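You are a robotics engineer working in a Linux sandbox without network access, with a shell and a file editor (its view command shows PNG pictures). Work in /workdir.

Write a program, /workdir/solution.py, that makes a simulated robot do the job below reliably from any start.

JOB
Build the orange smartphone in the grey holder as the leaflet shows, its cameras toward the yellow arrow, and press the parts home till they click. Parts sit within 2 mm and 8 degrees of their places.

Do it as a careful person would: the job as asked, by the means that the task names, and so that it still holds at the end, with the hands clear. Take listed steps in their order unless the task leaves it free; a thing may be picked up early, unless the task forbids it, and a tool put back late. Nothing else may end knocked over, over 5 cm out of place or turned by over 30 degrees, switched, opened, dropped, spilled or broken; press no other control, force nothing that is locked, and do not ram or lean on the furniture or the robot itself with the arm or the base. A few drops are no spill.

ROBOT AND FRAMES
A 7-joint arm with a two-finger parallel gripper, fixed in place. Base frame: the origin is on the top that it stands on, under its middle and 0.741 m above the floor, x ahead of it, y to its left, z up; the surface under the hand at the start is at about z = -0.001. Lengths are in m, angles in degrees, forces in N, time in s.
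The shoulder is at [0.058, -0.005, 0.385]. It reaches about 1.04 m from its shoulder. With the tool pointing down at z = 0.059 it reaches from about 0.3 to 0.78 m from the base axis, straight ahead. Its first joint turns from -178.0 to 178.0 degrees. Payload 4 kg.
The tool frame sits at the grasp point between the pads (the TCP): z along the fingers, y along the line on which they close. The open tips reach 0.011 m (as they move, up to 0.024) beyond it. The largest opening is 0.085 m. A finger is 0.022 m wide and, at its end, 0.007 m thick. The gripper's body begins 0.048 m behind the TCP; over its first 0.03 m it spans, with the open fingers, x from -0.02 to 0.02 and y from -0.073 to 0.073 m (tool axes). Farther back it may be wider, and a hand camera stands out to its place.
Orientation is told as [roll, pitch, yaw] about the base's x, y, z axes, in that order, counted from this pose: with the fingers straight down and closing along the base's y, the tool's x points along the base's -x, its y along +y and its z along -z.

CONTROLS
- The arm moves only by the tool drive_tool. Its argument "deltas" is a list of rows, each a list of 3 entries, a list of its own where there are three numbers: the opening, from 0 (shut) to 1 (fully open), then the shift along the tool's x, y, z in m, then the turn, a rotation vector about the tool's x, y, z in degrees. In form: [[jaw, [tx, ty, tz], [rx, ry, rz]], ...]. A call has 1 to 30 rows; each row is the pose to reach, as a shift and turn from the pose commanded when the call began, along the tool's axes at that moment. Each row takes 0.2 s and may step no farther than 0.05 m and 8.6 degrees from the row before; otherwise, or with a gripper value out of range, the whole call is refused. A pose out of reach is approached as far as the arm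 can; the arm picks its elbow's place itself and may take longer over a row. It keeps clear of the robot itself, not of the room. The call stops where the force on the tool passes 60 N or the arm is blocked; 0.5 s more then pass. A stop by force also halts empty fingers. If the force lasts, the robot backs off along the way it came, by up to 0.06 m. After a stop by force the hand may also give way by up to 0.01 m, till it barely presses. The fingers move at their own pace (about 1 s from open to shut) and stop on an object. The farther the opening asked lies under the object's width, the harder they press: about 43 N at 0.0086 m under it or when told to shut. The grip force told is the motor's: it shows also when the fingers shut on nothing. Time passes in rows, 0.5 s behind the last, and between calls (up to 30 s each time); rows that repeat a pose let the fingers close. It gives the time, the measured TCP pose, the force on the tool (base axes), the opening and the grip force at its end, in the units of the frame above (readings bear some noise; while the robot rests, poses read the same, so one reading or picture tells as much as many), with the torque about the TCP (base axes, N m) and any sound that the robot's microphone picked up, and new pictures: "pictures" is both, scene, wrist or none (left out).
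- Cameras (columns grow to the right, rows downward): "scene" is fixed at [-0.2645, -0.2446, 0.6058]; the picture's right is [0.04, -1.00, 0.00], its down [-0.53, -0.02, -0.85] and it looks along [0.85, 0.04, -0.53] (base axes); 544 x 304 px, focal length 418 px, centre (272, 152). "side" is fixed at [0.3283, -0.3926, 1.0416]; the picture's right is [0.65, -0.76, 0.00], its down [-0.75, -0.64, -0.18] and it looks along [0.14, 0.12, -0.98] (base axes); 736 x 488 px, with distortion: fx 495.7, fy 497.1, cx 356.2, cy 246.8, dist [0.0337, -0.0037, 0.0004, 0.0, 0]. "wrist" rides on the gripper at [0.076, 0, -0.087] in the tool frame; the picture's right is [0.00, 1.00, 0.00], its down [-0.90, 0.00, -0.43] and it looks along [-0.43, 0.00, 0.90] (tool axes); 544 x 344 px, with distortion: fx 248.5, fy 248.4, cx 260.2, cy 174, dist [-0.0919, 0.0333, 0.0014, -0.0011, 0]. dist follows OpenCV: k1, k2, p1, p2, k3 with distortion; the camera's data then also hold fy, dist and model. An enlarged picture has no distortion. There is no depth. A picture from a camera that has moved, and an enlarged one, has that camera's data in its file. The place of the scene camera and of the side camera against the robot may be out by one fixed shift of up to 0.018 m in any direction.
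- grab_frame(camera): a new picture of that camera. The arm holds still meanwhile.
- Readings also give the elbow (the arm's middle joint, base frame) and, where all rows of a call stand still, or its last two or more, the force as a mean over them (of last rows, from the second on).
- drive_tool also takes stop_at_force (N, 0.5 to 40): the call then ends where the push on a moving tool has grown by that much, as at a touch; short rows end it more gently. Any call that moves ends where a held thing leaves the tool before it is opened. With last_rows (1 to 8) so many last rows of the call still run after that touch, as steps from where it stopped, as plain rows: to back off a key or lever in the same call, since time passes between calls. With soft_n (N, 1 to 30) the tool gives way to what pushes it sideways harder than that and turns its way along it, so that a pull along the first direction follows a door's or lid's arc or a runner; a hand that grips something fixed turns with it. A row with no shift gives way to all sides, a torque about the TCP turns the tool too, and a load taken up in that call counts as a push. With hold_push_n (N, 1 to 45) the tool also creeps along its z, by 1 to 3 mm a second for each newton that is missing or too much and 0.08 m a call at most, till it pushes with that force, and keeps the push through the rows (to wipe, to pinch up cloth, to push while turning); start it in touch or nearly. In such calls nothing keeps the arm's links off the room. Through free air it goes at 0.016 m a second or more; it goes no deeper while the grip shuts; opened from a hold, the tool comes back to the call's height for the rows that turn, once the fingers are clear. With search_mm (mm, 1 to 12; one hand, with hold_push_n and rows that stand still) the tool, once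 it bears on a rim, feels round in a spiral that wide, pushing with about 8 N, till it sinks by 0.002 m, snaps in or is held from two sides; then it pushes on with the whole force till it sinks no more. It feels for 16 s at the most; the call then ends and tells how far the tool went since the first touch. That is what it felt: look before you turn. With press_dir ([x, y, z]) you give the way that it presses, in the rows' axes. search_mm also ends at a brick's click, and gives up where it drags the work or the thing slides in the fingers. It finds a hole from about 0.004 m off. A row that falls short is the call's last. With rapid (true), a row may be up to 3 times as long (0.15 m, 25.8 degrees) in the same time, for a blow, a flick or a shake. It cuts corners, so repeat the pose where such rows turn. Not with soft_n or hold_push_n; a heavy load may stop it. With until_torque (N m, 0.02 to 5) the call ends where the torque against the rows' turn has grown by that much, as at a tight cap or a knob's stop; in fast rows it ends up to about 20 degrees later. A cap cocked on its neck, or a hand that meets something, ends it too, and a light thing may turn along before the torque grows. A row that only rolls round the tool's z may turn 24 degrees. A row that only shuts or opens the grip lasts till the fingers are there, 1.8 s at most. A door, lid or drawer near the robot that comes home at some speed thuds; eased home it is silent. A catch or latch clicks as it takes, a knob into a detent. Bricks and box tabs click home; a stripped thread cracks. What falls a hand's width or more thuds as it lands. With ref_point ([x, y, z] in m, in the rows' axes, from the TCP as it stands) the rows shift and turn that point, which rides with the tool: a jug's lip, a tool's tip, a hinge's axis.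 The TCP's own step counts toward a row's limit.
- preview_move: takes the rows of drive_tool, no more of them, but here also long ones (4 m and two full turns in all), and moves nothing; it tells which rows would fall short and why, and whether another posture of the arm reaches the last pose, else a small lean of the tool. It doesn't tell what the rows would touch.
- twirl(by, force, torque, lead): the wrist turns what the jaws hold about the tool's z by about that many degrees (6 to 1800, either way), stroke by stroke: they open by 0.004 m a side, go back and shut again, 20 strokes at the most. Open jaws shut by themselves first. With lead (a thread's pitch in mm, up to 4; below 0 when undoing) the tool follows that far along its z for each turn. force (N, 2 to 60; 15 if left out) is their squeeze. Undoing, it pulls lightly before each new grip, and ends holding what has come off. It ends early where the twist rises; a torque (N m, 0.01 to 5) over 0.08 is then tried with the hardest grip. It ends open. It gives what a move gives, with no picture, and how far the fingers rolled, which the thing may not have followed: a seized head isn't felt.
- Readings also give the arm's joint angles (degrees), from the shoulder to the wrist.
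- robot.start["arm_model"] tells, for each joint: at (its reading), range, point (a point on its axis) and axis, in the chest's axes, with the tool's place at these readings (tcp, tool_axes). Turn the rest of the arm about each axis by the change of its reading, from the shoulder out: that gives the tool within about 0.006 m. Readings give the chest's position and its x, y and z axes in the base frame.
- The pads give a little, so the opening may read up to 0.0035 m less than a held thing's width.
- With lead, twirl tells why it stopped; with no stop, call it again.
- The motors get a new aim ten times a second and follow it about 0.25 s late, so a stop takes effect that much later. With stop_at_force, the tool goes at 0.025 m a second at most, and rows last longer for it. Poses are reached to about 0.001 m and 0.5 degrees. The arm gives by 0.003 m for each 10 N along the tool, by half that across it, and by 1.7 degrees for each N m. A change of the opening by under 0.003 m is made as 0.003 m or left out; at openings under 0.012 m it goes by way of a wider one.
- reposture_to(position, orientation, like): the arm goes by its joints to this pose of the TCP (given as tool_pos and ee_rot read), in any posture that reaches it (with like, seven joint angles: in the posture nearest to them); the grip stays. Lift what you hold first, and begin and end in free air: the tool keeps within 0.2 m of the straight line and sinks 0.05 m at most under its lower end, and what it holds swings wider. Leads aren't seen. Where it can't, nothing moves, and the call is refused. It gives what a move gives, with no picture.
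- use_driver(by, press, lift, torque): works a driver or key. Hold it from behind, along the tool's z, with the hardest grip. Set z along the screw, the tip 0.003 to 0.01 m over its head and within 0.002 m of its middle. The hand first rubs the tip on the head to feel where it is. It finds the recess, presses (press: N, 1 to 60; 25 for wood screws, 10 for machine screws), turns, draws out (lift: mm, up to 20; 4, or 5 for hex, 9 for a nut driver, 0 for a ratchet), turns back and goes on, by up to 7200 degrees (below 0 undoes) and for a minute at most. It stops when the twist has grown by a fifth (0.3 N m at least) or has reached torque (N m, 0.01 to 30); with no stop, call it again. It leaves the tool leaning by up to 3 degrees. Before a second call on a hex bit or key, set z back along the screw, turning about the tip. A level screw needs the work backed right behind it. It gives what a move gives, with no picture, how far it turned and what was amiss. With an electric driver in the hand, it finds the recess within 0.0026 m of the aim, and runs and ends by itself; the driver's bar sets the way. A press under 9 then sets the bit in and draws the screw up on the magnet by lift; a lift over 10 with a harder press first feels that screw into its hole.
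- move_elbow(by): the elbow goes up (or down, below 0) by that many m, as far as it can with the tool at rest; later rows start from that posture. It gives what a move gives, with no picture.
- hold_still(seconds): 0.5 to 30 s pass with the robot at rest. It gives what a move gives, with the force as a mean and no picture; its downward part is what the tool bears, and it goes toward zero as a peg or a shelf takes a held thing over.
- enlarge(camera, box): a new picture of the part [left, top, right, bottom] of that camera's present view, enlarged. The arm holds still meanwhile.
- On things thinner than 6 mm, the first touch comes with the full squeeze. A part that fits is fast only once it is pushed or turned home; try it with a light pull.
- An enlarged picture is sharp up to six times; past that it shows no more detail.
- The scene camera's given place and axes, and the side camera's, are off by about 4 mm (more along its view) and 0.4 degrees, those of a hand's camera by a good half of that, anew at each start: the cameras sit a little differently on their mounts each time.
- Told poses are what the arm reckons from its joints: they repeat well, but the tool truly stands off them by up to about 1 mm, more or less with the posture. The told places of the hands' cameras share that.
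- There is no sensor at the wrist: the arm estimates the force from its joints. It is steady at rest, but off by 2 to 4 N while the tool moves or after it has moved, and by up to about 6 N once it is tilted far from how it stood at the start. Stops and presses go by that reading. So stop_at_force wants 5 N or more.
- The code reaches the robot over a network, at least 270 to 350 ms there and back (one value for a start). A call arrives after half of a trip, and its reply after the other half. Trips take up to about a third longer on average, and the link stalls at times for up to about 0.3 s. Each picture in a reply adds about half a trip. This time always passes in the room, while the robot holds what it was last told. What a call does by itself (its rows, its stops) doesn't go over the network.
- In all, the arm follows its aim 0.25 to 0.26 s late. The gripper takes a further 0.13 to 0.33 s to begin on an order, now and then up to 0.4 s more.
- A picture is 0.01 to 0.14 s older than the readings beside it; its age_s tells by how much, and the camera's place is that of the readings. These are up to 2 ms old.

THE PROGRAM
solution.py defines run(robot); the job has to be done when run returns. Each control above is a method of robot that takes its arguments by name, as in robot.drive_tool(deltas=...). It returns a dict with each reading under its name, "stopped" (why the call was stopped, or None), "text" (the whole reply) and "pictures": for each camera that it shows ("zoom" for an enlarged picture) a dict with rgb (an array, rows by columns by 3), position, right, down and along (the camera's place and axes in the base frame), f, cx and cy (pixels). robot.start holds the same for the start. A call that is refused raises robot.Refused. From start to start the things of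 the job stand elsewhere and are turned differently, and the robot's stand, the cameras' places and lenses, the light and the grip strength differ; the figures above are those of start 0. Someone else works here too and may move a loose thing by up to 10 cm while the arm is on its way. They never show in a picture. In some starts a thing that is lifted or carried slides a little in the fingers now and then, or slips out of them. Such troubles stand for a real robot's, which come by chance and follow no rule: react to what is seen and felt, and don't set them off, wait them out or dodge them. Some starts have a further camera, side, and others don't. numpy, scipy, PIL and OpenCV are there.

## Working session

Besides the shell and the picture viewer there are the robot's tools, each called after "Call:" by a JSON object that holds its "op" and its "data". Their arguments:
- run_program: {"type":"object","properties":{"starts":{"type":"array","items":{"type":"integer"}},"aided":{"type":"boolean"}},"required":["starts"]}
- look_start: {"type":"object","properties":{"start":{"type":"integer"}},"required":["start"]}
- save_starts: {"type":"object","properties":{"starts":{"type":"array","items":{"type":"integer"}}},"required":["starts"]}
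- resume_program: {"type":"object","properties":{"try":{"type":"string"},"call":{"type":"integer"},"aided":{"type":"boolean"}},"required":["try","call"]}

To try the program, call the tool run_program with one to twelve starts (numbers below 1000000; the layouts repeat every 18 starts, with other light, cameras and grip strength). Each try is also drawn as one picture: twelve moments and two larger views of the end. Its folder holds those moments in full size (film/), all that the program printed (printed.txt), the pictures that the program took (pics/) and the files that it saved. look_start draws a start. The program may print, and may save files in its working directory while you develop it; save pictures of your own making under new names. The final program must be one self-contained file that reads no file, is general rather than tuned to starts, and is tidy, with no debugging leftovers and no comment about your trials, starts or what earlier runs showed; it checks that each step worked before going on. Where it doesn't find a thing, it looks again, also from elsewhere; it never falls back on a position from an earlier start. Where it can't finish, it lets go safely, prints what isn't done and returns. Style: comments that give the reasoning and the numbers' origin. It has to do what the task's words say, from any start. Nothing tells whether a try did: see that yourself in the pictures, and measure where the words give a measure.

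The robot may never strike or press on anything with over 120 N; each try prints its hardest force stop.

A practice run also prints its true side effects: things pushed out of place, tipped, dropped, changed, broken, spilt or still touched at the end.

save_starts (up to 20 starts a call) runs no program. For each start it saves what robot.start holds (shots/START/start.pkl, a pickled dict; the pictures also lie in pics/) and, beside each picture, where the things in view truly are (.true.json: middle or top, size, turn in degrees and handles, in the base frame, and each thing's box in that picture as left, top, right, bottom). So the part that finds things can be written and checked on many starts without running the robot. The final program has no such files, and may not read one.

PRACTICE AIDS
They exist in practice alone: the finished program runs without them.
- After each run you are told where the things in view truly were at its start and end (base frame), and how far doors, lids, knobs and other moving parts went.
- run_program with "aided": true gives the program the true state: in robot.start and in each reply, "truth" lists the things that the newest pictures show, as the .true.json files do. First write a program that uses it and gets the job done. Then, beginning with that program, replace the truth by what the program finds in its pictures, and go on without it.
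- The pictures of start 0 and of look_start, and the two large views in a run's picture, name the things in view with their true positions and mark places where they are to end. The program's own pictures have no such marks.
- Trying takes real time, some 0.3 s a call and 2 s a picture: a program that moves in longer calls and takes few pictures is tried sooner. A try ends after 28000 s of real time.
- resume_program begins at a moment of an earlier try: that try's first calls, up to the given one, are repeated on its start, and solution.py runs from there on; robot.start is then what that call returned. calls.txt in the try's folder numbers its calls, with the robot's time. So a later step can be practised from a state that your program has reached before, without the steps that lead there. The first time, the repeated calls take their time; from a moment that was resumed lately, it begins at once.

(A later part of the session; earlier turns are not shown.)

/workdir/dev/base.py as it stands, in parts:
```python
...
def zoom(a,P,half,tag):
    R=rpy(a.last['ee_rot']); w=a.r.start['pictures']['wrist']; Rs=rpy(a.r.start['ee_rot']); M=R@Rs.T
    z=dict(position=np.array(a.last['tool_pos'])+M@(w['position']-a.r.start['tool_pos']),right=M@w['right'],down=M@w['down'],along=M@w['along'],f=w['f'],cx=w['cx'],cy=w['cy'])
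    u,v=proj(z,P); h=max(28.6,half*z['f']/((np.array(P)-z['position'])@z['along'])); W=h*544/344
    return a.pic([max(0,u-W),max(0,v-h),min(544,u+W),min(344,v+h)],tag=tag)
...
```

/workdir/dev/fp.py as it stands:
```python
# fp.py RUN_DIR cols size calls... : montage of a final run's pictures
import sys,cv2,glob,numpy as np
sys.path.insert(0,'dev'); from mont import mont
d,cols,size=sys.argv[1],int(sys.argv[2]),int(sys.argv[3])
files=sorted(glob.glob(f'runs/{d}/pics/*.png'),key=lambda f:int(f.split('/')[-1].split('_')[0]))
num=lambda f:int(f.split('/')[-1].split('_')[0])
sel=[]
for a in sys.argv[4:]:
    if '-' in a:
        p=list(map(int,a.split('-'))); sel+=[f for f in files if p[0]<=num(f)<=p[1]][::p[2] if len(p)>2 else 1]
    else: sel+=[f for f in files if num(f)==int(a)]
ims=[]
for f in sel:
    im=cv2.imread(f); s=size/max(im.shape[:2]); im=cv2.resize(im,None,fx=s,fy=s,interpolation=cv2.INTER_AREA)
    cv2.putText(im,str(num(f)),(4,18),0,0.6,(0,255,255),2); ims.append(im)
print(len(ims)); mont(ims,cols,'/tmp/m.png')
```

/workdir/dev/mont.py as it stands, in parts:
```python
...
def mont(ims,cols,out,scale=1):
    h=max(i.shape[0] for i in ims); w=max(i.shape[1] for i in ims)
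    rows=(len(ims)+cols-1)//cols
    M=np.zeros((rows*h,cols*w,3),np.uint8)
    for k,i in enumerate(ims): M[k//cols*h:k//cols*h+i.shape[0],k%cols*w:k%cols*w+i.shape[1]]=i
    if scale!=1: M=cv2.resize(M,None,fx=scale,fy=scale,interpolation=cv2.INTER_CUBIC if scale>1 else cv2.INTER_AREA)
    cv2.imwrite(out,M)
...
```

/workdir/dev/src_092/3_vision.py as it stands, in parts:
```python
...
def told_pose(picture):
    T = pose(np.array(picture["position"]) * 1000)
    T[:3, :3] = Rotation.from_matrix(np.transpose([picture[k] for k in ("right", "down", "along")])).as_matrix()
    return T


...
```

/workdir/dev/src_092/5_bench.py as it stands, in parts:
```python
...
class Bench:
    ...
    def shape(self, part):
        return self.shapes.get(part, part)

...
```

View /tmp/m.png

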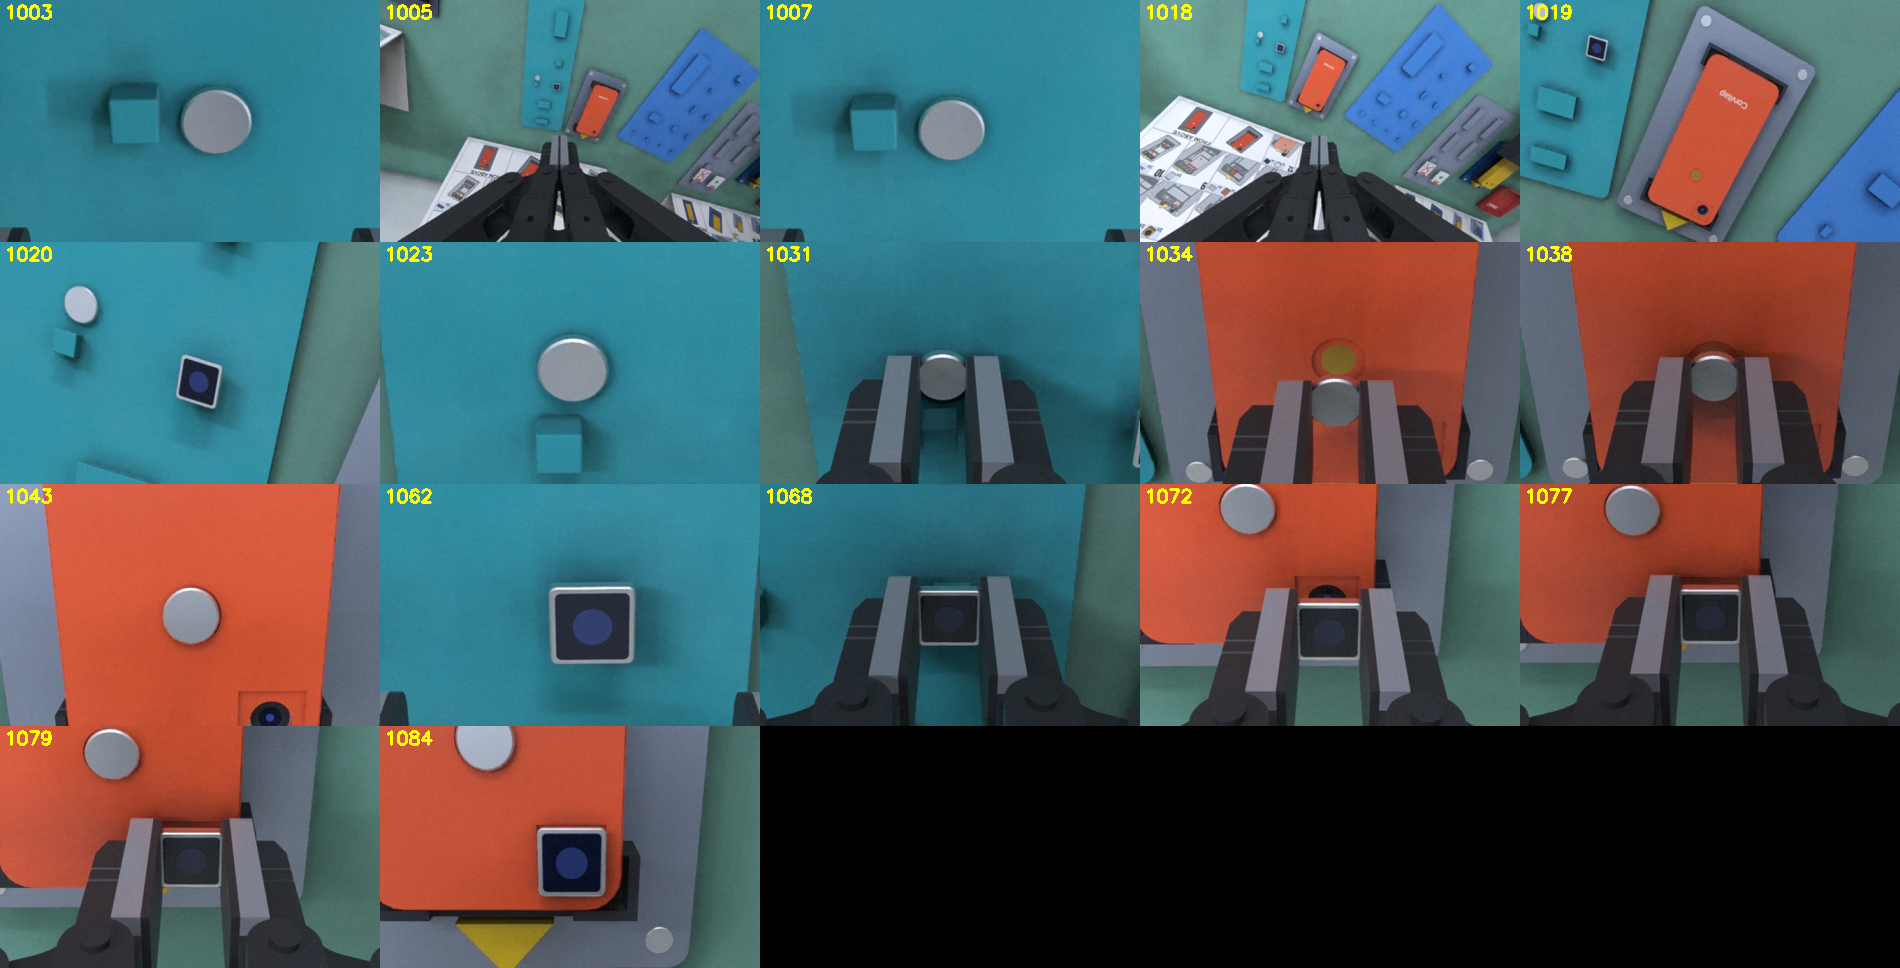

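```bash
cd /workdir && python3 - <<'E'
import sys,cv2,glob,json,numpy as np
sys.path.insert(0,'dev'); from mont import mont
num=lambda f:int(f.split('/')[-1].split('_')[0])
def crop(f,P,half=14):
    j=json.load(open(f[:-3]+'json')); im=cv2.imread(f)
    d=np.array(P)-j['position']; q=[d@j[k] for k in('right','down','along')]
    if q[2]<0.05: return
    u,v=j['cx']+j['f']*q[0]/q[2],j['cy']+j['f']*q[1]/q[2]; r=j['f']*half/1000/q[2]
    if not(0<u<im.shape[1] and 0<v<im.shape[0]) or r<12: return
    M=np.array([[120/r,0,120-120*u/r],[0,120/r,120-120*v/r]])
    return cv2.warpAffine(im,M,(240,240),flags=cv2.INTER_CUBIC)
ends={200:(.606,.191,.023,-11),201:(.39,.014,.02,-124),202:(.528,.354,.019,7),203:(.368,-.024,.023,-133),204:(.383,.036,.02,-124),205:(.591,-.189,.019,-44),206:(.576,.285,.026,3),207:(.385,-.068,.021,-136),209:(.299,-.474,.016,-90),210:(.331,-.125,.021,-137),211:(.374,-.039,.023,-126)}
ims=[]
for s,(x,y,z,a) in ends.items():
    P=(x-.026*np.sin(np.radians(a)),y+.026*np.cos(np.radians(a)),z+.0105)
    fs=sorted(glob.glob(f'runs/097_start{s}/pics/*zoom.png'),key=num)[-12:]
    # the picture of the sensor's inspection: the sensor is nearest the middle, and the last such
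    def off(f):
        j=json.load(open(f[:-3]+'json')); d=np.array(P)-j['position']; q=[d@j[k] for k in('right','down','along')]
        h,w=cv2.imread(f).shape[:2]
        return np.hypot(j['cx']+j['f']*q[0]/q[2]-w/2,j['cy']+j['f']*q[1]/q[2]-h/2)
    f=[f for f in fs if off(f)<45][-1]
    c=crop(f,P,10); cv2.putText(c,f'{s}:{num(f)}',(4,18),0,.6,(0,255,255),2); ims.append(c)
while len(ims)%8: ims.append(np.zeros_like(ims[0]))
a=np.radians(12); P=(.732+.038*np.cos(a)-.125*np.sin(a),.127+.038*np.sin(a)+.125*np.cos(a),.012)
fs=sorted(glob.glob('runs/097_start206/pics/*zoom.png'),key=num)
cs=[(f,crop(f,P,20)) for f in fs if num(f)<=816]; cs=[(f,c) for f,c in cs if c is not None]
for f,c in cs: cv2.putText(c,f'{num(f)}',(4,18),0,.6,(0,255,255),2); ims.append(c)
mont(ims,8,'/tmp/m.png')
E
sed -n 968,1021p runs/097_start206/calls.txt | tr '\n' ';'
```

```text
968 1957.8 s enlarge;969 1959.3 s drive_tool;970 1961.1 s drive_tool;971 1963.0 s drive_tool;972 1965.6 s drive_tool;973 1966.0 s enlarge;974 1968.5 s drive_tool;975 1970.2 s drive_tool;976 1973.3 s drive_tool;977 1974.5 s drive_tool;978 1975.8 s drive_tool;979 1977.1 s drive_tool;980 1978.3 s drive_tool;981 1979.6 s drive_tool;982 1980.9 s drive_tool;983 1982.1 s drive_tool;984 1983.4 s drive_tool;985 1984.7 s drive_tool;986 1985.9 s drive_tool;987 1987.2 s drive_tool;988 1988.5 s drive_tool;989 1989.7 s drive_tool;990 1992.4 s drive_tool;991 1995.8 s drive_tool;992 1996.1 s enlarge;993 1999.1 s drive_tool;994 2002.9 s drive_tool;995 2005.0 s drive_tool;996 2006.6 s drive_tool;997 2008.2 s drive_tool;998 2008.6 s enlarge;999 2011.5 s drive_tool;1000 2014.3 s drive_tool;1001 2016.0 s drive_tool;1002 2016.3 s enlarge;1003 2019.2 s drive_tool;1004 2021.9 s drive_tool;1005 2024.5 s drive_tool;1006 2024.9 s enlarge;1007 2027.8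 s drive_tool;1008 2028.2 s enlarge;1009 2029.6 s drive_tool;1010 2031.4 s drive_tool;1011 2033.3 s drive_tool;1012 2035.5 s drive_tool;1013 2035.9 s enlarge;1014 2038.5 s drive_tool;1015 2040.1 s drive_tool;1016 2043.2 s drive_tool;1017 2044.4 s drive_tool;1018 2045.7 s drive_tool;1019 2047.0 s drive_tool;1020 2049.0 s drive_tool;1021 2051.3 s drive_tool;
```

View /tmp/m.png

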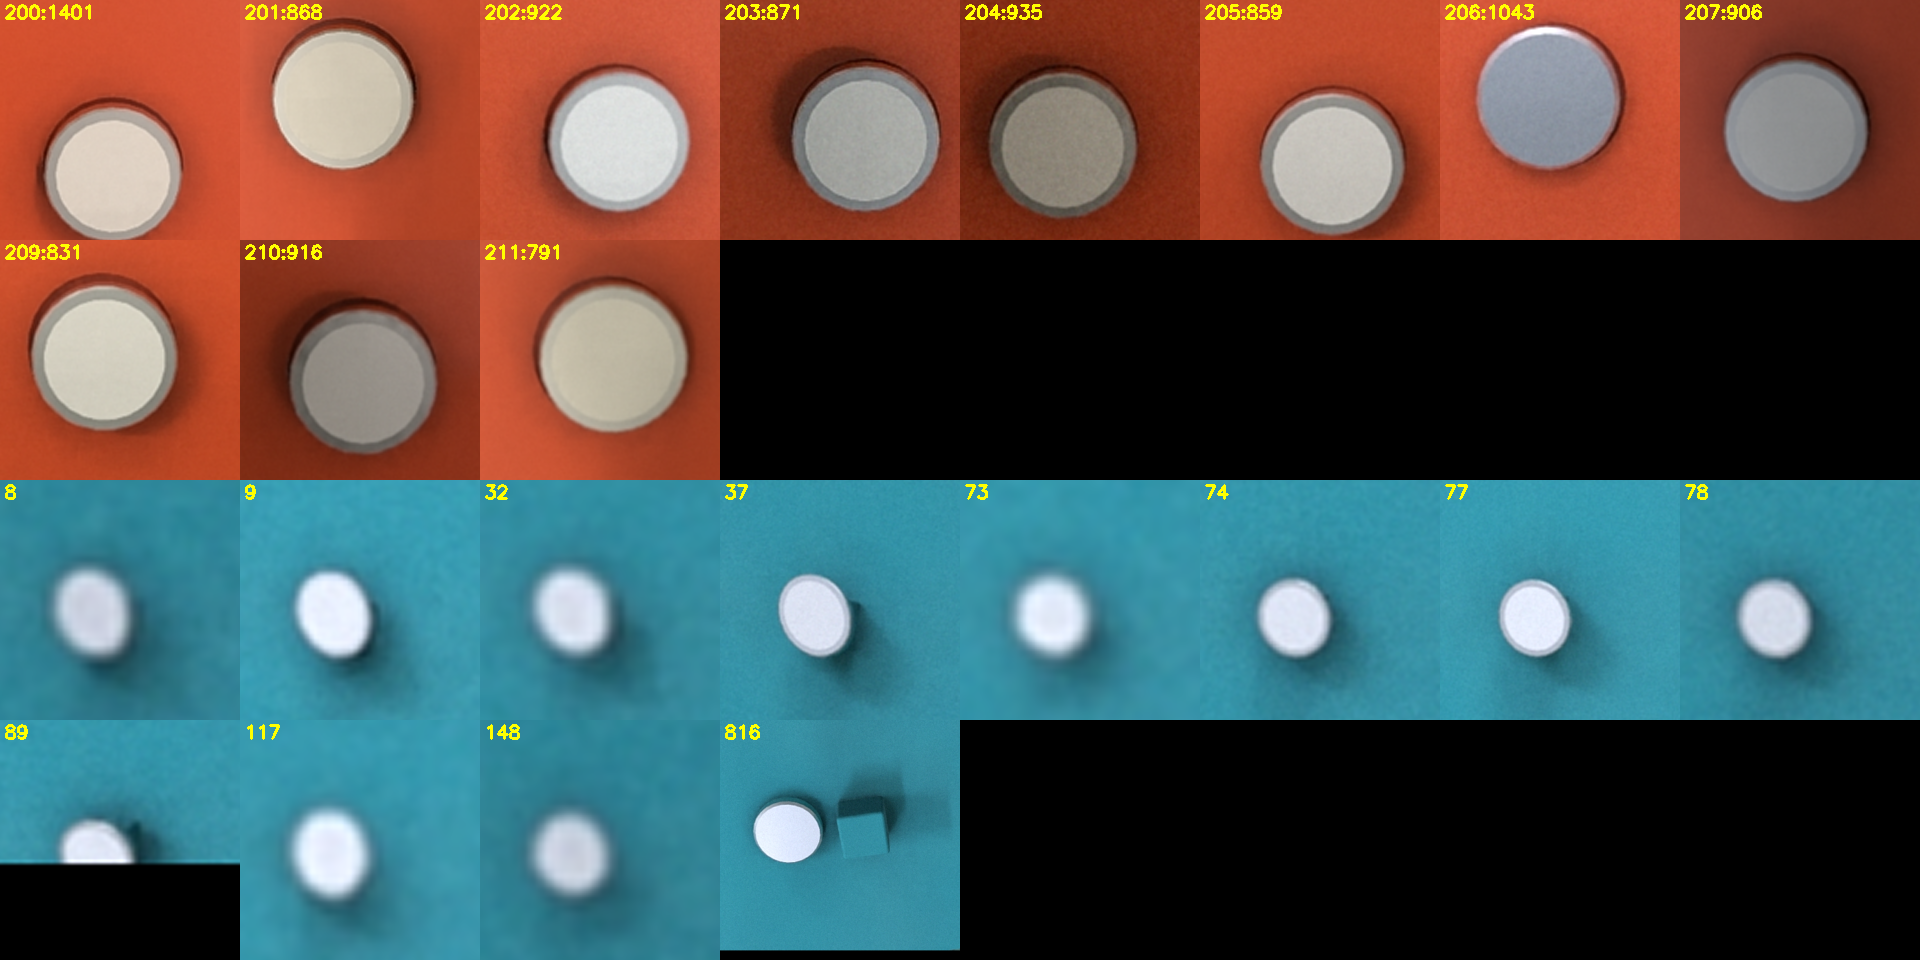

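```bash
cd /workdir; python3 dev/fp.py 097_start206 6 310 640-816
```

```text
29
```

View /tmp/m.png

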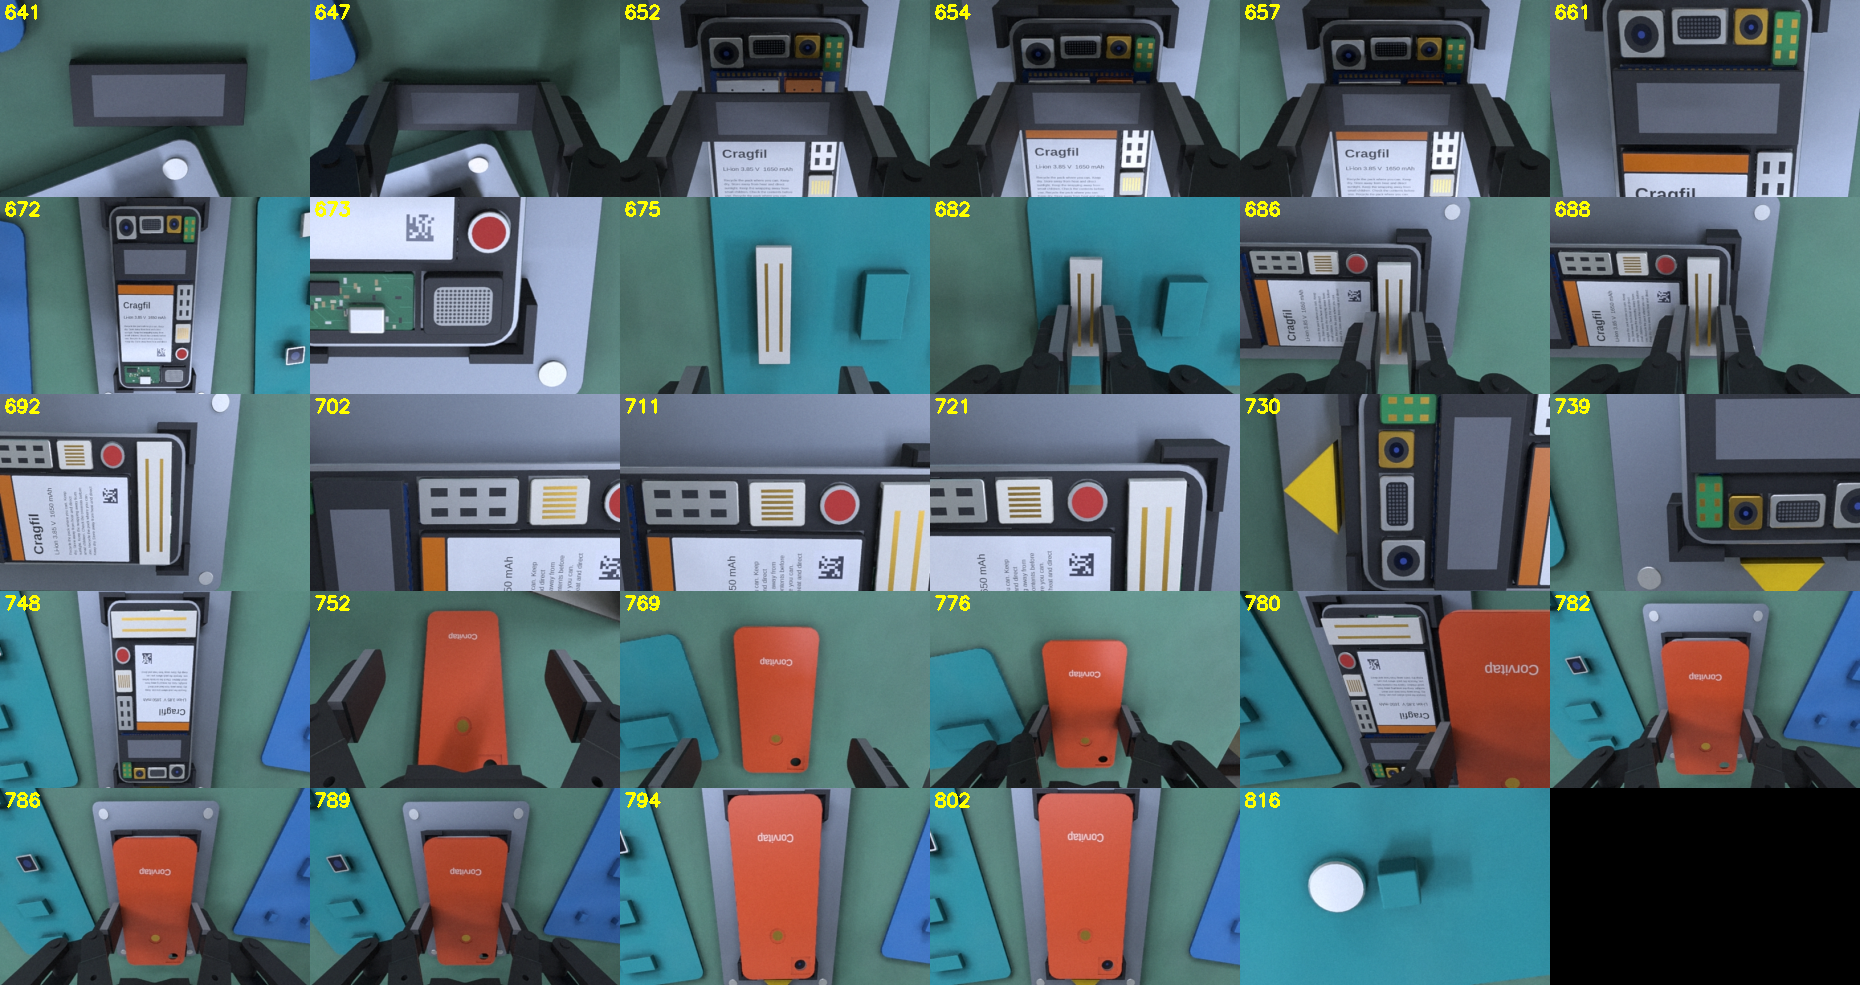

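```bash
cd /workdir && cat src/4_arm.py; cat dev/wrap.py | head -150
```

```text
# ------------------------------------------------------------------- the arm

OPEN, PAD = 85.0, 11.0  # the widest opening, and half a finger's width
SWEEP = 360.0  # the TCP's height for a change of posture, in which the hand may swing 200 mm wide and 50 mm down


def fingertip(opening):
    """How far the tips reach beyond the TCP; they swing on links 57.5 mm long, and give when pressed together."""
    return np.sqrt(57.5 ** 2 - (opening / 2 - 5.5) ** 2) - 33.4 - 0.3 * (opening < 1)


def line(A, B, step=40.0, turn=8.0):
    """Poses from A (left out) to B, one for each row."""
    shift, turning = B[:3, 3] - A[:3, 3], turn_of(inv(A) @ B)
    n = int(max(norm(shift) / step, norm(turning) / turn)) + 1
    return [pose(shift * k / n) @ A @ pose(turn=turning * k / n) for k in range(1, n + 1)]


def raised(T, by):
    return level(z=by) @ T


def swung(T, pivot, turn):
    return pose(pivot, turn) @ pose(-pivot) @ T


class Arm:
    """Moves the tool and takes pictures with the wrist camera."""

    def __init__(self, robot):
        self.robot, self.jaw, self.clicks = robot, OPEN, 0
        start = robot.start
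        self.read(start)
        self.lens = start["pictures"]["wrist"]
        self.mount, self.gains = inv(self.T) @ told_pose(self.lens), white_balance(self.lens["rgb"])
        joints = (np.array(start["arm_model"]["point"]) @ start["chest axes"] + start["chest position"]) * 1000
        self.shoulder = np.append(joints[0, :2], joints[1, 2])
        self.links = norm(np.diff([joints[1], joints[3], joints[5], self.T[:3, 3]], axis=0), axis=1)
        upper, fore, _ = self.links
        # The wrist's distance from the shoulder with the elbow almost folded, and almost straight.
        bends = np.radians([start["arm_model"]["range"][3][1] - 1, 16])
        self.spans = np.sqrt(upper ** 2 + fore ** 2 + 2 * upper * fore * np.cos(bends))

    def read(self, reply):
        self.T = pose(np.array(reply["tool_pos"]) * 1000)
        self.T[:3, :3] = Rotation.from_euler("xyz", reply["ee_rot"], degrees=True).as_matrix() @ DOWN[:3, :3]
        self.opening, self.squeeze, self.stopped = reply["opening"] * 1000, reply["gripper_force"], reply["stopped"]
        self.joints, self.force = np.array(reply["joint angles"]), np.array(reply["contact_force"])
        heard = str(reply.get("heard"))
        self.clicks += heard.count("snap") + heard.count("click") - heard.count("pop")  # a catch pops as it lets go

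    def command(self, control, may_stop=False, **arguments):
        try:
            self.read(getattr(self.robot, control)(**arguments))
        except self.robot.Refused as refusal:
            raise Trouble(f"the robot refused: {refusal}") from refusal
        if self.stopped and not may_stop:
            raise Trouble(f"the arm {self.stopped}")

    def holds(self):
        return self.opening > 0.6 and self.squeeze > 8

    def bears(self):
        return self.force[2] > 9  # the estimate may be off by 6 N

    def wrist(self, T):
        return carry(T, (0, 0, -self.links[2])) - self.shoulder

    def heading(self, T):
        """The yaw at which the last joint is in the middle of its range (the camera faces outward)."""
        x, y, _ = self.wrist(T)
        return np.degrees(np.arctan2(y, x)) + 180

    def twist(self, T):
        return wrap(yaw_of(T) - self.heading(T))

    def leeway(self, T):
        """How far a pose is within reach. At any height, the wrist also has to stay clear of the arm's column."""
        wrist = self.wrist(T)
        return min(norm(wrist[:2]) - self.spans[0], self.spans[1] - norm(wrist))

    def bend(self, T):
        """How far the wrist is bent in a pose, with the elbow up."""
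        (upper, fore, _), wrist = self.links, self.wrist(T)
        span = norm(wrist)
        slope = np.arcsin(wrist[2] / span) - np.arccos(min((span ** 2 + fore ** 2 - upper ** 2) / (2 * span * fore), 1))
        return np.degrees(np.arccos(np.append(wrist[:2] / norm(wrist[:2]) * np.cos(slope), np.sin(slope)) @ T[:3, 2]))

    def within_reach(self, T):
        wrist = self.wrist(T)
        radius = np.clip(norm(wrist[:2]), self.spans[0], np.sqrt(self.spans[1] ** 2 - wrist[2] ** 2))
        return level(*wrist[:2] * (radius / norm(wrist[:2]) - 1)) @ T

    def upright(self, x, y, z, twist=0.0):
        return level(x, y, z, self.heading(level(x, y) @ DOWN) + twist) @ DOWN

    def drive(self, poses, rest=3, **options):
        """Rows count from the measured pose, so that a call that fell short does not mislead the next.

        The arm lags behind its aim, so the last pose is held for `rest` more rows before it is read.
        """
        steps = [inv(self.T) @ T for T in poses + poses[-1:] * rest]
        rows = [[self.jaw / OPEN, (S[:3, 3] / 1000).tolist(), turn_of(S).tolist()] for S in steps]
        self.command("drive_tool", bool(options), deltas=rows, **options)

    def is_at(self, T, slack):
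        miss = inv(self.T) @ T
        return norm(miss[:3, 3]) < slack and norm(turn_of(miss)) < slack / 2

    def follow(self, poses):
        """Drives along a path through free air; returns whether the arm kept to it."""
        for k in range(0, len(poses), 25):
            path = [self.T] + line(self.T, poses[k], 48, 8.5) + poses[k + 1:k + 25]
            self.drive(path[1:])
            if norm(self.force) > 13:  # twice what the estimate may be off by
                back = path[np.argmin([norm((T - self.T)[:3, 3]) for T in path[1:]])::-1][:4]
                self.drive(line(self.T, back[0]) + back[1:])
                raise Trouble("the hand met something")
            if not self.is_at(path[-1], 12):
                return False
        return True

    def move(self, T, step=40.0):
        for _ in range(3):
            self.follow(line(self.T, T, step))
            if self.is_at(T, 2.5):
                return
        raise Trouble("the arm does not get to its aim")

    def rise(self, by):
        self.drive(line(self.T, raised(self.T, by), 10))

    def grip(self, opening):
        self.jaw = float(np.clip(opening, 0, OPEN))
        self.drive([self.T], rest=0)

    def travel(self, goal, height):
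        """Goes up, across at `height` and down to the goal, turning the way that the last joint allows."""
        A, B = (self.within_reach(raised(T, max(height - T[2, 3], 0))) for T in (self.T, goal))
        wound = self.joints[4] + self.joints[6]
        twist = wound + wrap(self.twist(A) - wound)
        swing = self.heading(B) - self.heading(A)
        turning = swing + self.twist(B) - twist
        arc = swing * (abs(swing) > 70)  # so long a straight way would lead too close to the arm's column
        shift = (swung(B, self.shoulder, (0, 0, -arc)) - A)[:3, 3]
        leans = [turn_of(level(yaw=-yaw_of(T)) @ T @ DOWN) for T in (A, B)]
        change = leans[1] - leans[0]
        way = np.linspace(0, 1, int(max(apart(A, B) / 30, (abs(turning) + min(norm(change), 15)) / 8)) + 2)
        shares = [(t, t) for t in way]
        if norm(change) > 15:  # a leaning hand sweeps wide, so the way is made at the least lean
            least = np.clip(-leans[0] @ change / (change @ change), 0, 1)
            lean = np.linspace(0, 1, int(norm(change) / 6) + 2)
            shares = [(0, s) for s in lean[lean < least]] + [(t, least) for t in way] + [(1, s) for s in lean[lean > least]]
        across = [self.within_reach(swung(level(*A[:3, 3] + shift * t, yaw_of(A) + (turning - arc) * t), self.shoulder,
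                                          (0, 0, arc * t)) @ pose(turn=leans[0] + change * s) @ DOWN) for t, s in shares]
        path = [T for ends in zip([self.T, A] + across, [A] + across) for T in line(*ends, turn=8.4)]
        # The elbow and the wrist drift round over many moves; they are put back while the hand is empty.
        if not self.follow(path) or not self.holds() and (abs(self.joints[2]) > 40 or abs(self.joints[4]) > 100):
            self.reposture(self.within_reach(raised(B, SWEEP - B[2, 3])))
        if not self.is_at(goal, 2.5):
            self.move(goal)

    def reposture(self, T):
        """Takes up the usual posture at T. A wrist that has turned over is put back by way of a nearly straight one."""
        if self.T[2, 3] < T[2, 3] - 5:
            self.follow(line(self.T, self.within_reach(raised(self.T, T[2, 3] - self.T[2, 3]))))
        pivot, axis = self.shoulder + self.wrist(T), level(yaw=self.heading(T))[:3, 1]
        for way in [T], [swung(T, pivot, axis * lean) for lean in np.linspace(self.bend(T) - 8, 0, 14)]:
            angles = Rotation.from_matrix((way[0] @ DOWN)[:3, :3]).as_euler("xyz", degrees=True)
            with contextlib.suppress(self.robot.Refused):  # the posture that the arm has may still do
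                self.read(self.robot.reposture_to(position=(way[0][:3, 3] / 1000).tolist(), orientation=angles.tolist(),
                                                  like=[self.heading(T) - 180, 45, 0, 95, 0, 40, self.twist(T)]))
                self.follow(way[1:])
                return

    def jog(self, goal, points, slack, lift=0.0):
        """One try at bringing points that ride with the tool within `slack` (x, y, z) of their goal.

        The arm ignores steps under a millimetre, and after a larger one it lands some 0.25 mm long
        or short. So it rises by `lift`, steps to and fro along each axis that is still off,
        and comes back. Returns whether it had to.
        """
        here = carry(self.T, points)
        misses = carry(goal, points) - here
        move, middle = misses.mean(0), here.mean(0)
        off = abs(move) > slack
        askew = (abs(misses - move) > np.maximum(slack, 0.2)).any()
        if not (askew or off.any()):
            return False
        move *= off * np.where(abs(move) > 0.9, 1, 0.7)  # small misses are partly chance
        there = pose(middle + move, askew * 0.8 * turn_of(goal @ inv(self.T))) @ pose(-middle) @ self.T
        if askew or off[:2].any():
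            over = raised(there, lift)
            aside = pose(1.6 * off) @ over @ level(yaw=1.2 * askew)
            path = [over] * bool(lift) + line(raised(self.T, lift), aside) + [aside, over, over]
        else:
            path = [raised(there, 1.6)] * 2
        self.drive(path + [there])
        return True

    def settle(self, goal, points, slack, lift=0.0):
        """Jogs until the goal is met, the hand bears on something, or what it holds gives way."""
        opening = self.opening
        for k in range(12):
            if self.bears() or self.opening < opening - 2 or not self.jog(goal, points, np.multiply(slack, 1 + k / 10), lift):
                return

    def touch(self, depth, force=6.0):
        """Sinks slowly until something bears; returns whether it did."""
        self.drive(line(self.T, raised(self.T, -depth), max(1.0, depth / 29)), rest=0, stop_at_force=force)
        return bool(self.stopped)

    def fingers(self):
        """Boxes round the pads, their backs and their links."""
        half, tip, boxes = self.opening / 2, fingertip(self.opening), []
        for T in (self.T, self.T @ level(yaw=180)):
            boxes += [(T, np.array([-12, half - 0.2, tip - 40]), np.array([12, half + 8, tip + 0.5])),
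                      (T, np.array([-9, half + 6, tip - 40]), np.array([9, half + 17, tip - 4])),
                      (T, np.array([-20, max(half - 6, min(half, 9)), -80]), np.array([20, half + 50, tip - 38]))]
        return boxes

    def look(self, points=None):
        """A picture of the given points, as large as it gets, or of the whole view."""
        camera, size = self.T @ self.mount, np.array(self.lens["rgb"].shape[1::-1])
        low, high = np.zeros(2), size
        if points is not None:
            q = carry(inv(camera), points)
            pixels = (self.lens["cx"], self.lens["cy"]) + self.lens["f"] * q[:, :2] / np.maximum(q[:, 2:], 1)
            low, high = np.clip([pixels.min(0), pixels.max(0)], 0, size)
        extent = size * max(((high - low) / size).max(), 1 / 6)
        corner = np.clip((low + high - extent) / 2, 0, size - extent)
        reply = self.robot.enlarge(camera="wrist", box=[int(v) for v in (*corner, *(corner + extent))])
        return View(reply["pictures"]["zoom"], camera, self.fingers(), self.gains)


# ---- DEV WRAPPER
import pickle, sys, time, traceback, os
np.set_printoptions(precision=2, suppress=True, linewidth=200)
_log = open('log.txt', 'w', buffering=1); _N = [0]; TRUTH = {}
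def show(T): return str(np.r_[T[:3, 3], yaw_of(T), tilt_of(T)].round(2).tolist())
def dbg(*a): print('   #', *a, file=_log)
class _Robot:
    def __init__(s, r):
        s._r = r; s.start = r.start; s.Refused = r.Refused
        for t in r.start.get('truth') or []: TRUTH[t['name']] = t
    def __getattr__(s, n):
        def call(**k):
            _N[0] += 1
            if _N[0] > CFG.get('calls', 9e9) or time.time() - _T0 > CFG.get('real', 9e9): raise SystemExit('limit')
            who = '<'.join(f.name for f in traceback.extract_stack()[::-1][1:8] if f.name not in ('command', '_drive2', '_pick2', '_drive4'))
            try: r = getattr(s._r, n)(**k)
            except s.Refused as e: print(_N[0], n, who, 'REFUSED', e, file=_log); raise
            for t in r.get('truth') or []: TRUTH[t['name']] = t
            try: watch(r.get('truth') or [])
            except Exception as e: dbg('watch', repr(e))
            o = {a: b for a, b in k.items() if a not in ('deltas', 'camera', 'position', 'orientation', 'like')}
            if 'tool_pos' in r:
                extra = {a: b for a, b in r.items() if a not in s.start and a not in ('truth', 'pictures') and 'mean' not in a and 'joints allow' not in a and 'stopped' not in a}
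                odd = [l for l in r['text'].split('\n') if l.split(':')[0] not in r and not l.startswith('stopped')]
                if odd: extra['TEXT'] = odd
                print(_N[0], who, len(k.get('deltas', [])), o or '', 't', r['time'], (np.array(r['tool_pos']) * 1000).round(1).tolist(), r['ee_rot'], 'F', r['contact_force'], 'o', round(r['opening'] * 1000, 1), r['gripper_force'],
                      np.round(r['joint angles']).astype(int).tolist() if 'travel' in who else '', (r['stopped'] or '')[11:50], extra or '', file=_log)
            else: print(_N[0], who, o, file=_log)
            return r
        return call
os.makedirs('v', exist_ok=True)
_look = Arm.look
def _look2(s, *a, **k):
    v = _look(s, *a, **k); v.n = _N[0]; v.tool = s.T; v.truth = dict(TRUTH)
    d = dict(v.__dict__); d['rgb'] = np.clip(v.rgb + .5, 0, 255).astype(np.uint8); pickle.dump(d, open(f'v/{v.n}.pkl', 'wb'))
    return v
Arm.look = _look2
def draw(v, model, T):
    if not hasattr(v, 'im'): v.im = np.ascontiguousarray(np.clip(v.rgb[..., ::-1], 0, 255).astype(np.uint8))
    P = carry(T, edges_of(model, T, v.T[:3, 3])[0])
    for p in v.pixels(P)[v.shows(P)]: cv2.circle(v.im, tuple(int(round(x * 16)) for x in p), 10, (0, 255, 255), -1, cv2.LINE_AA, 4)
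    cv2.putText(v.im, str(getattr(v, 'n', 0)), (4, 18), 0, .6, (255, 0, 255), 2); cv2.imwrite(f'v/{getattr(v, "n", 0)}.jpg', v.im)
_fit = fit
def fit(model, views, T, *a, **k):
    R, share = _fit(model, views, T, *a, **k)
    who = traceback.extract_stack()[-2].name
    if who not in ('spot', '<genexpr>', 'shows_face'):
        dbg('fit', who, model.name, [getattr(v, 'n', 0) for v in views], show(R), 'd', (inv(T) @ R)[:3, 3], turn_of(inv(T) @ R), 'share %.2f' % share)
        for v in views: draw(v, model, R)
    return R, share
_spot = spot
def spot(view, model, *a, **k):
    t = time.process_time(); S = _spot(view, model, *a, **k)
    if S and S[0].score > .25 and not any(f.name in ("survey", "find_holder", "search", "readings", "audit") for f in traceback.extract_stack()): dbg('spot', model.name, getattr(view, 'n', 0), [(round(float(s.score), 2), show(s.T)) for s in S[:2]], '%.1fs' % (time.process_time() - t)); draw(view, model, S[0].T)
    return S
def _wrap(cls, name, after):
    f = getattr(cls, name)
    def g(s, *a, **k):
        r = f(s, *a, **k); after(s, r, *a); return r
    setattr(cls, name, g)
_wrap(Job, 'plan', lambda s, h, step: dbg('RES plan', step.part.name, ([step.part] + step.part.overturned).index(s.bench.shape(step.part)), show(s.at[step.part]), h and ('w', h.grip.width, 'yaw', round(yaw_of(h.grip.T)), 'shift', round(float(h.grip.shift), 1), 'lean', h.grip.lean, 'foot 0', 'turn', 0 if h.direct else f'tip{h.release:.0f}', 'doubts', int(s.bench.doubts(s.at[step.part] @ h.grip.T)))))
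_wrap(Job, 'inspect', lambda s, m, step: dbg('RES inspect', _N[0], step.part.name, show(inv(s.seat(step)) @ s.at[step.part])))
_loc = Job.locate
def _loc2(s, base, view):
    T = s.at[base]; _loc(s, base, view); d = inv(T) @ s.at[base]; draw(view, base, s.at[base])
    dbg('fit locate', base.name, [view.n], show(s.at[base]), 'd', show(d))
    if norm(d[:2, 3]) > .7 and base is not HOLDER: dbg('RES shift %.1f' % norm(d[:2, 3]))
Job.locate = _loc2
_wrap(Job, 'nudge', lambda s, m, step: dbg('RES nudge', _N[0]))
_wrap(Job, 'feel', lambda s, z, T, d: dbg('RES feel', _N[0], 'z %.2f off %.2f' % (T[2, 3] + z - fingertip(0), z)))
_wrap(Job, 'check_hold', lambda s, r, v: dbg('RES hold', v.n, (s.hold.grip.T @ s.hold.T)[:3, 3], turn_of(s.hold.grip.T @ s.hold.T), 'o %.1f' % s.arm.opening))
_wrap(Job, 'check_hold', lambda s, r, v: abs((s.hold.T - s.hold.taken)[:3, 3]).max() > .3 and dbg('RES slide', v.n, (s.hold.T - s.hold.taken)[:3, 3].round(1)))
_wrap(Bench, 'search', lambda s, r, p: dbg('RES search', _N[0], show(s.at[p]), 'cpu %.0f' % time.process_time()))
_wrap(Bench, 'examine', lambda s, r, p: dbg('RES examine', r.n, ([p] + p.overturned).index(s.shape(p)), show(s.at[p])))
_wrap(Bench, 'readings', lambda s, r, p, v, *a: (dbg('readings', v.n, [(round(float(x.score), 2), ([p] + p.overturned).index(x.shape), show(x.T)) for x in r[:2]]), r and draw(v, r[0].shape, r[0].T)))
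_wrap(Job, 'drag_out', lambda s, r, p: dbg('RES drag'))
_wrap(Job, 'swing', lambda s, r, p: dbg('RES swing'))
_wrap(Bench, 'survey', lambda s, r, *a: dbg('RES survey', _N[0], 'missing', [x.name for x in a[0] if x not in s.at], 'cpu %.0f' % time.process_time()))
MODELS = {m.name: m for m in [HOLDER] + [x.part for x in STEPS]}
_fp = Job.fit_part; _ALL = list(STEPS)
def _fp2(s, step):
    os.makedirs('state', exist_ok=True)
    pickle.dump(dict(at={m.name: T for m, T in s.at.items()}, built=[_ALL.index(x) for x in s.built], clicked=[_ALL.index(x) for x in s.clicked], steps=[_ALL.index(x) for x in STEPS], table=s.bench.table, mount=s.arm.mount, jaw=s.arm.jaw, stands={m.name: b for m, b in s.bench.stands.items()}, last={m.name: b for m, b in s.bench.last.items()}, n=_N[0], mats=np.packbits(s.bench.mats > 0), fallen=[m.name for m in s.bench.fallen],
                     dir=os.getcwd(), nover=len(s.bench.overviews), shapes={m.name: ([m] + m.overturned).index(x) for m, x in s.bench.shapes.items()}, mirages=[(m.name, T) for m, T in s.bench.mirages], T=s.arm.T, joints=s.arm.joints, tried=s.tried), open(f'state/{_N[0]}.pkl', 'wb'))
    if not os.path.exists('state/start.pk'): pickle.dump(_START[0], open('state/start.pk', 'wb'))
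    for j, (v, a) in enumerate(s.bench.overviews):
        if not os.path.exists(f'state/over{j}.pk'): pickle.dump(({k: x for k, x in v.__dict__.items() if k not in ('rgb', 'im')}, a), open(f'state/over{j}.pk', 'wb'))
    dbg('RES ======', step.part.name, 'call', _N[0], 'real %.0f' % (time.time() - _T0))
    if os.path.exists('/workdir/STOP') or step.part.name == CFG.get('stop'): raise SystemExit('stop')
    _TRIES[step] = _TRIES.get(step, 0) + 1
    if _TRIES[step] > CFG.get('tries', 99):
        if step.part is FRAME or not CFG.get('skip'): raise SystemExit('tries')
        print('SKIP'); STEPS[:] = [x for x in STEPS if x is not step and x.base is not step.part]; return
    return _fp(s, step)
_TRIES = {}
Job.fit_part = _fp2
_START = [None]; _T0 = time.time()
import json
CFG = json.load(open('/workdir/dev/cfg.json'))
_prep = Job.prepare
def _prep2(s):
    if not _STATE: return _prep(s)
    d = _STATE[0]; s.arm.read(_STATE[1]); s.arm.mount, s.arm.jaw, s.bench.table = d['mount'], d['jaw'], d['table']; s.bench.stands, s.bench.last = ({MODELS[k]: b for k, b in d[f].items()} for f in ('stands', 'last'))
    s.at.update({MODELS[k]: T for k, T in d['at'].items()}); s.built, s.clicked, STEPS[:] = ([_ALL[k] for k in d[f]] for f in ('built', 'clicked', 'steps'))
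    s.bench.mats = np.unpackbits(d['mats'])[:s.bench.mats.size].reshape(s.bench.mats.shape) - .5; s.bench.fallen = {MODELS[k] for k in d['fallen']}
    for vd, a in d['over']:
        v = View.__new__(View); v.__dict__ = vd; s.bench.overviews.append((v, a))
Job.prepare = _prep2
_STATE = []
_run0 = run
def _run(robot):
    if 'wrist' not in robot.start.get('pictures', {}):
        if 'cases' in CFG: CFG.update(min(CFG['cases'], key=lambda c: abs(c['time'] - robot.start['time'])))
        d = pickle.load(open(CFG['state'], 'rb')); d['start'] = pickle.load(open(d['dir'] + '/state/start.pk', 'rb')); d['over'] = [pickle.load(open(d['dir'] + f'/state/over{j}.pk', 'rb')) for j in range(d['nover'])]; _STATE[:] = d, robot.start; robot.start = d['start']; _N[0] = d['n']
    _START[0] = robot.start
    if CFG.get('only'): STEPS[:] = [x for x in STEPS if any(k in x.part.name for k in CFG['only'])]
    _run0(robot)
def run(robot):
    t = time.time()
    global print
    _print = print
    def print(*a, **k):
        if 'file' in k or str(a[0]).startswith('calls'): _print(*a, **k)
        if 'file' not in k: _print('>>>', *a, file=_log)
    try: _run(_Robot(robot))
    except BaseException: print(traceback.format_exc()[-100:]); dbg(traceback.format_exc())
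    print('calls', _N[0], 'real %.0f cpu %.0f' % (time.time() - t, time.process_time()))
import builtins; print = builtins.print
# forced drops for testing the recovery: cfg "drop" = chance per first carry
_rng = np.random.default_rng(); _DROP = [None, set()]
_drive = Arm.drive; _pick = Job.pick
def _pick2(s, step):
    _DROP[0] = None
    if step not in _DROP[1] and _rng.random() < CFG.get('drop', 0):
        _DROP[1].add(step); _DROP[0] = int(_rng.choice([_rng.integers(2, 8), _rng.integers(8, 24), _rng.integers(8, 24), _rng.integers(24, 45)]))
    _pick(s, step)
def _drive2(s, poses, rest=3, **o):
    if _DROP[0] is not None and s.holds() and s.opening > s.jaw + 5 and len(poses) > 1:
        if _DROP[0] < len(poses):
            k, _DROP[0] = _DROP[0], None; dbg('RES drop')
            steps = [inv(s.T) @ T for T in (poses + poses[-1:] * 3)[:k + 4]]
            s.command('drive_tool', True, deltas=[[(s.jaw if j <= k else min(s.opening + 8, OPEN)) / OPEN, (S[:3, 3] / 1000).tolist(), turn_of(S).tolist()] for j, S in enumerate(steps)])
            s.stopped = 'the held thing left the tool'; raise Trouble('forced')
        _DROP[0] -= len(poses)
    _drive(s, poses, rest, **o)
if CFG.get('drop'): Arm.drive = _drive2; Job.pick = _pick2
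# truth watch (aided runs only)
_JOB = []; _ji = Job.__init__; _SEEN = {}
def _ji2(s, r): _ji(s, r); _JOB[:] = [s]
```

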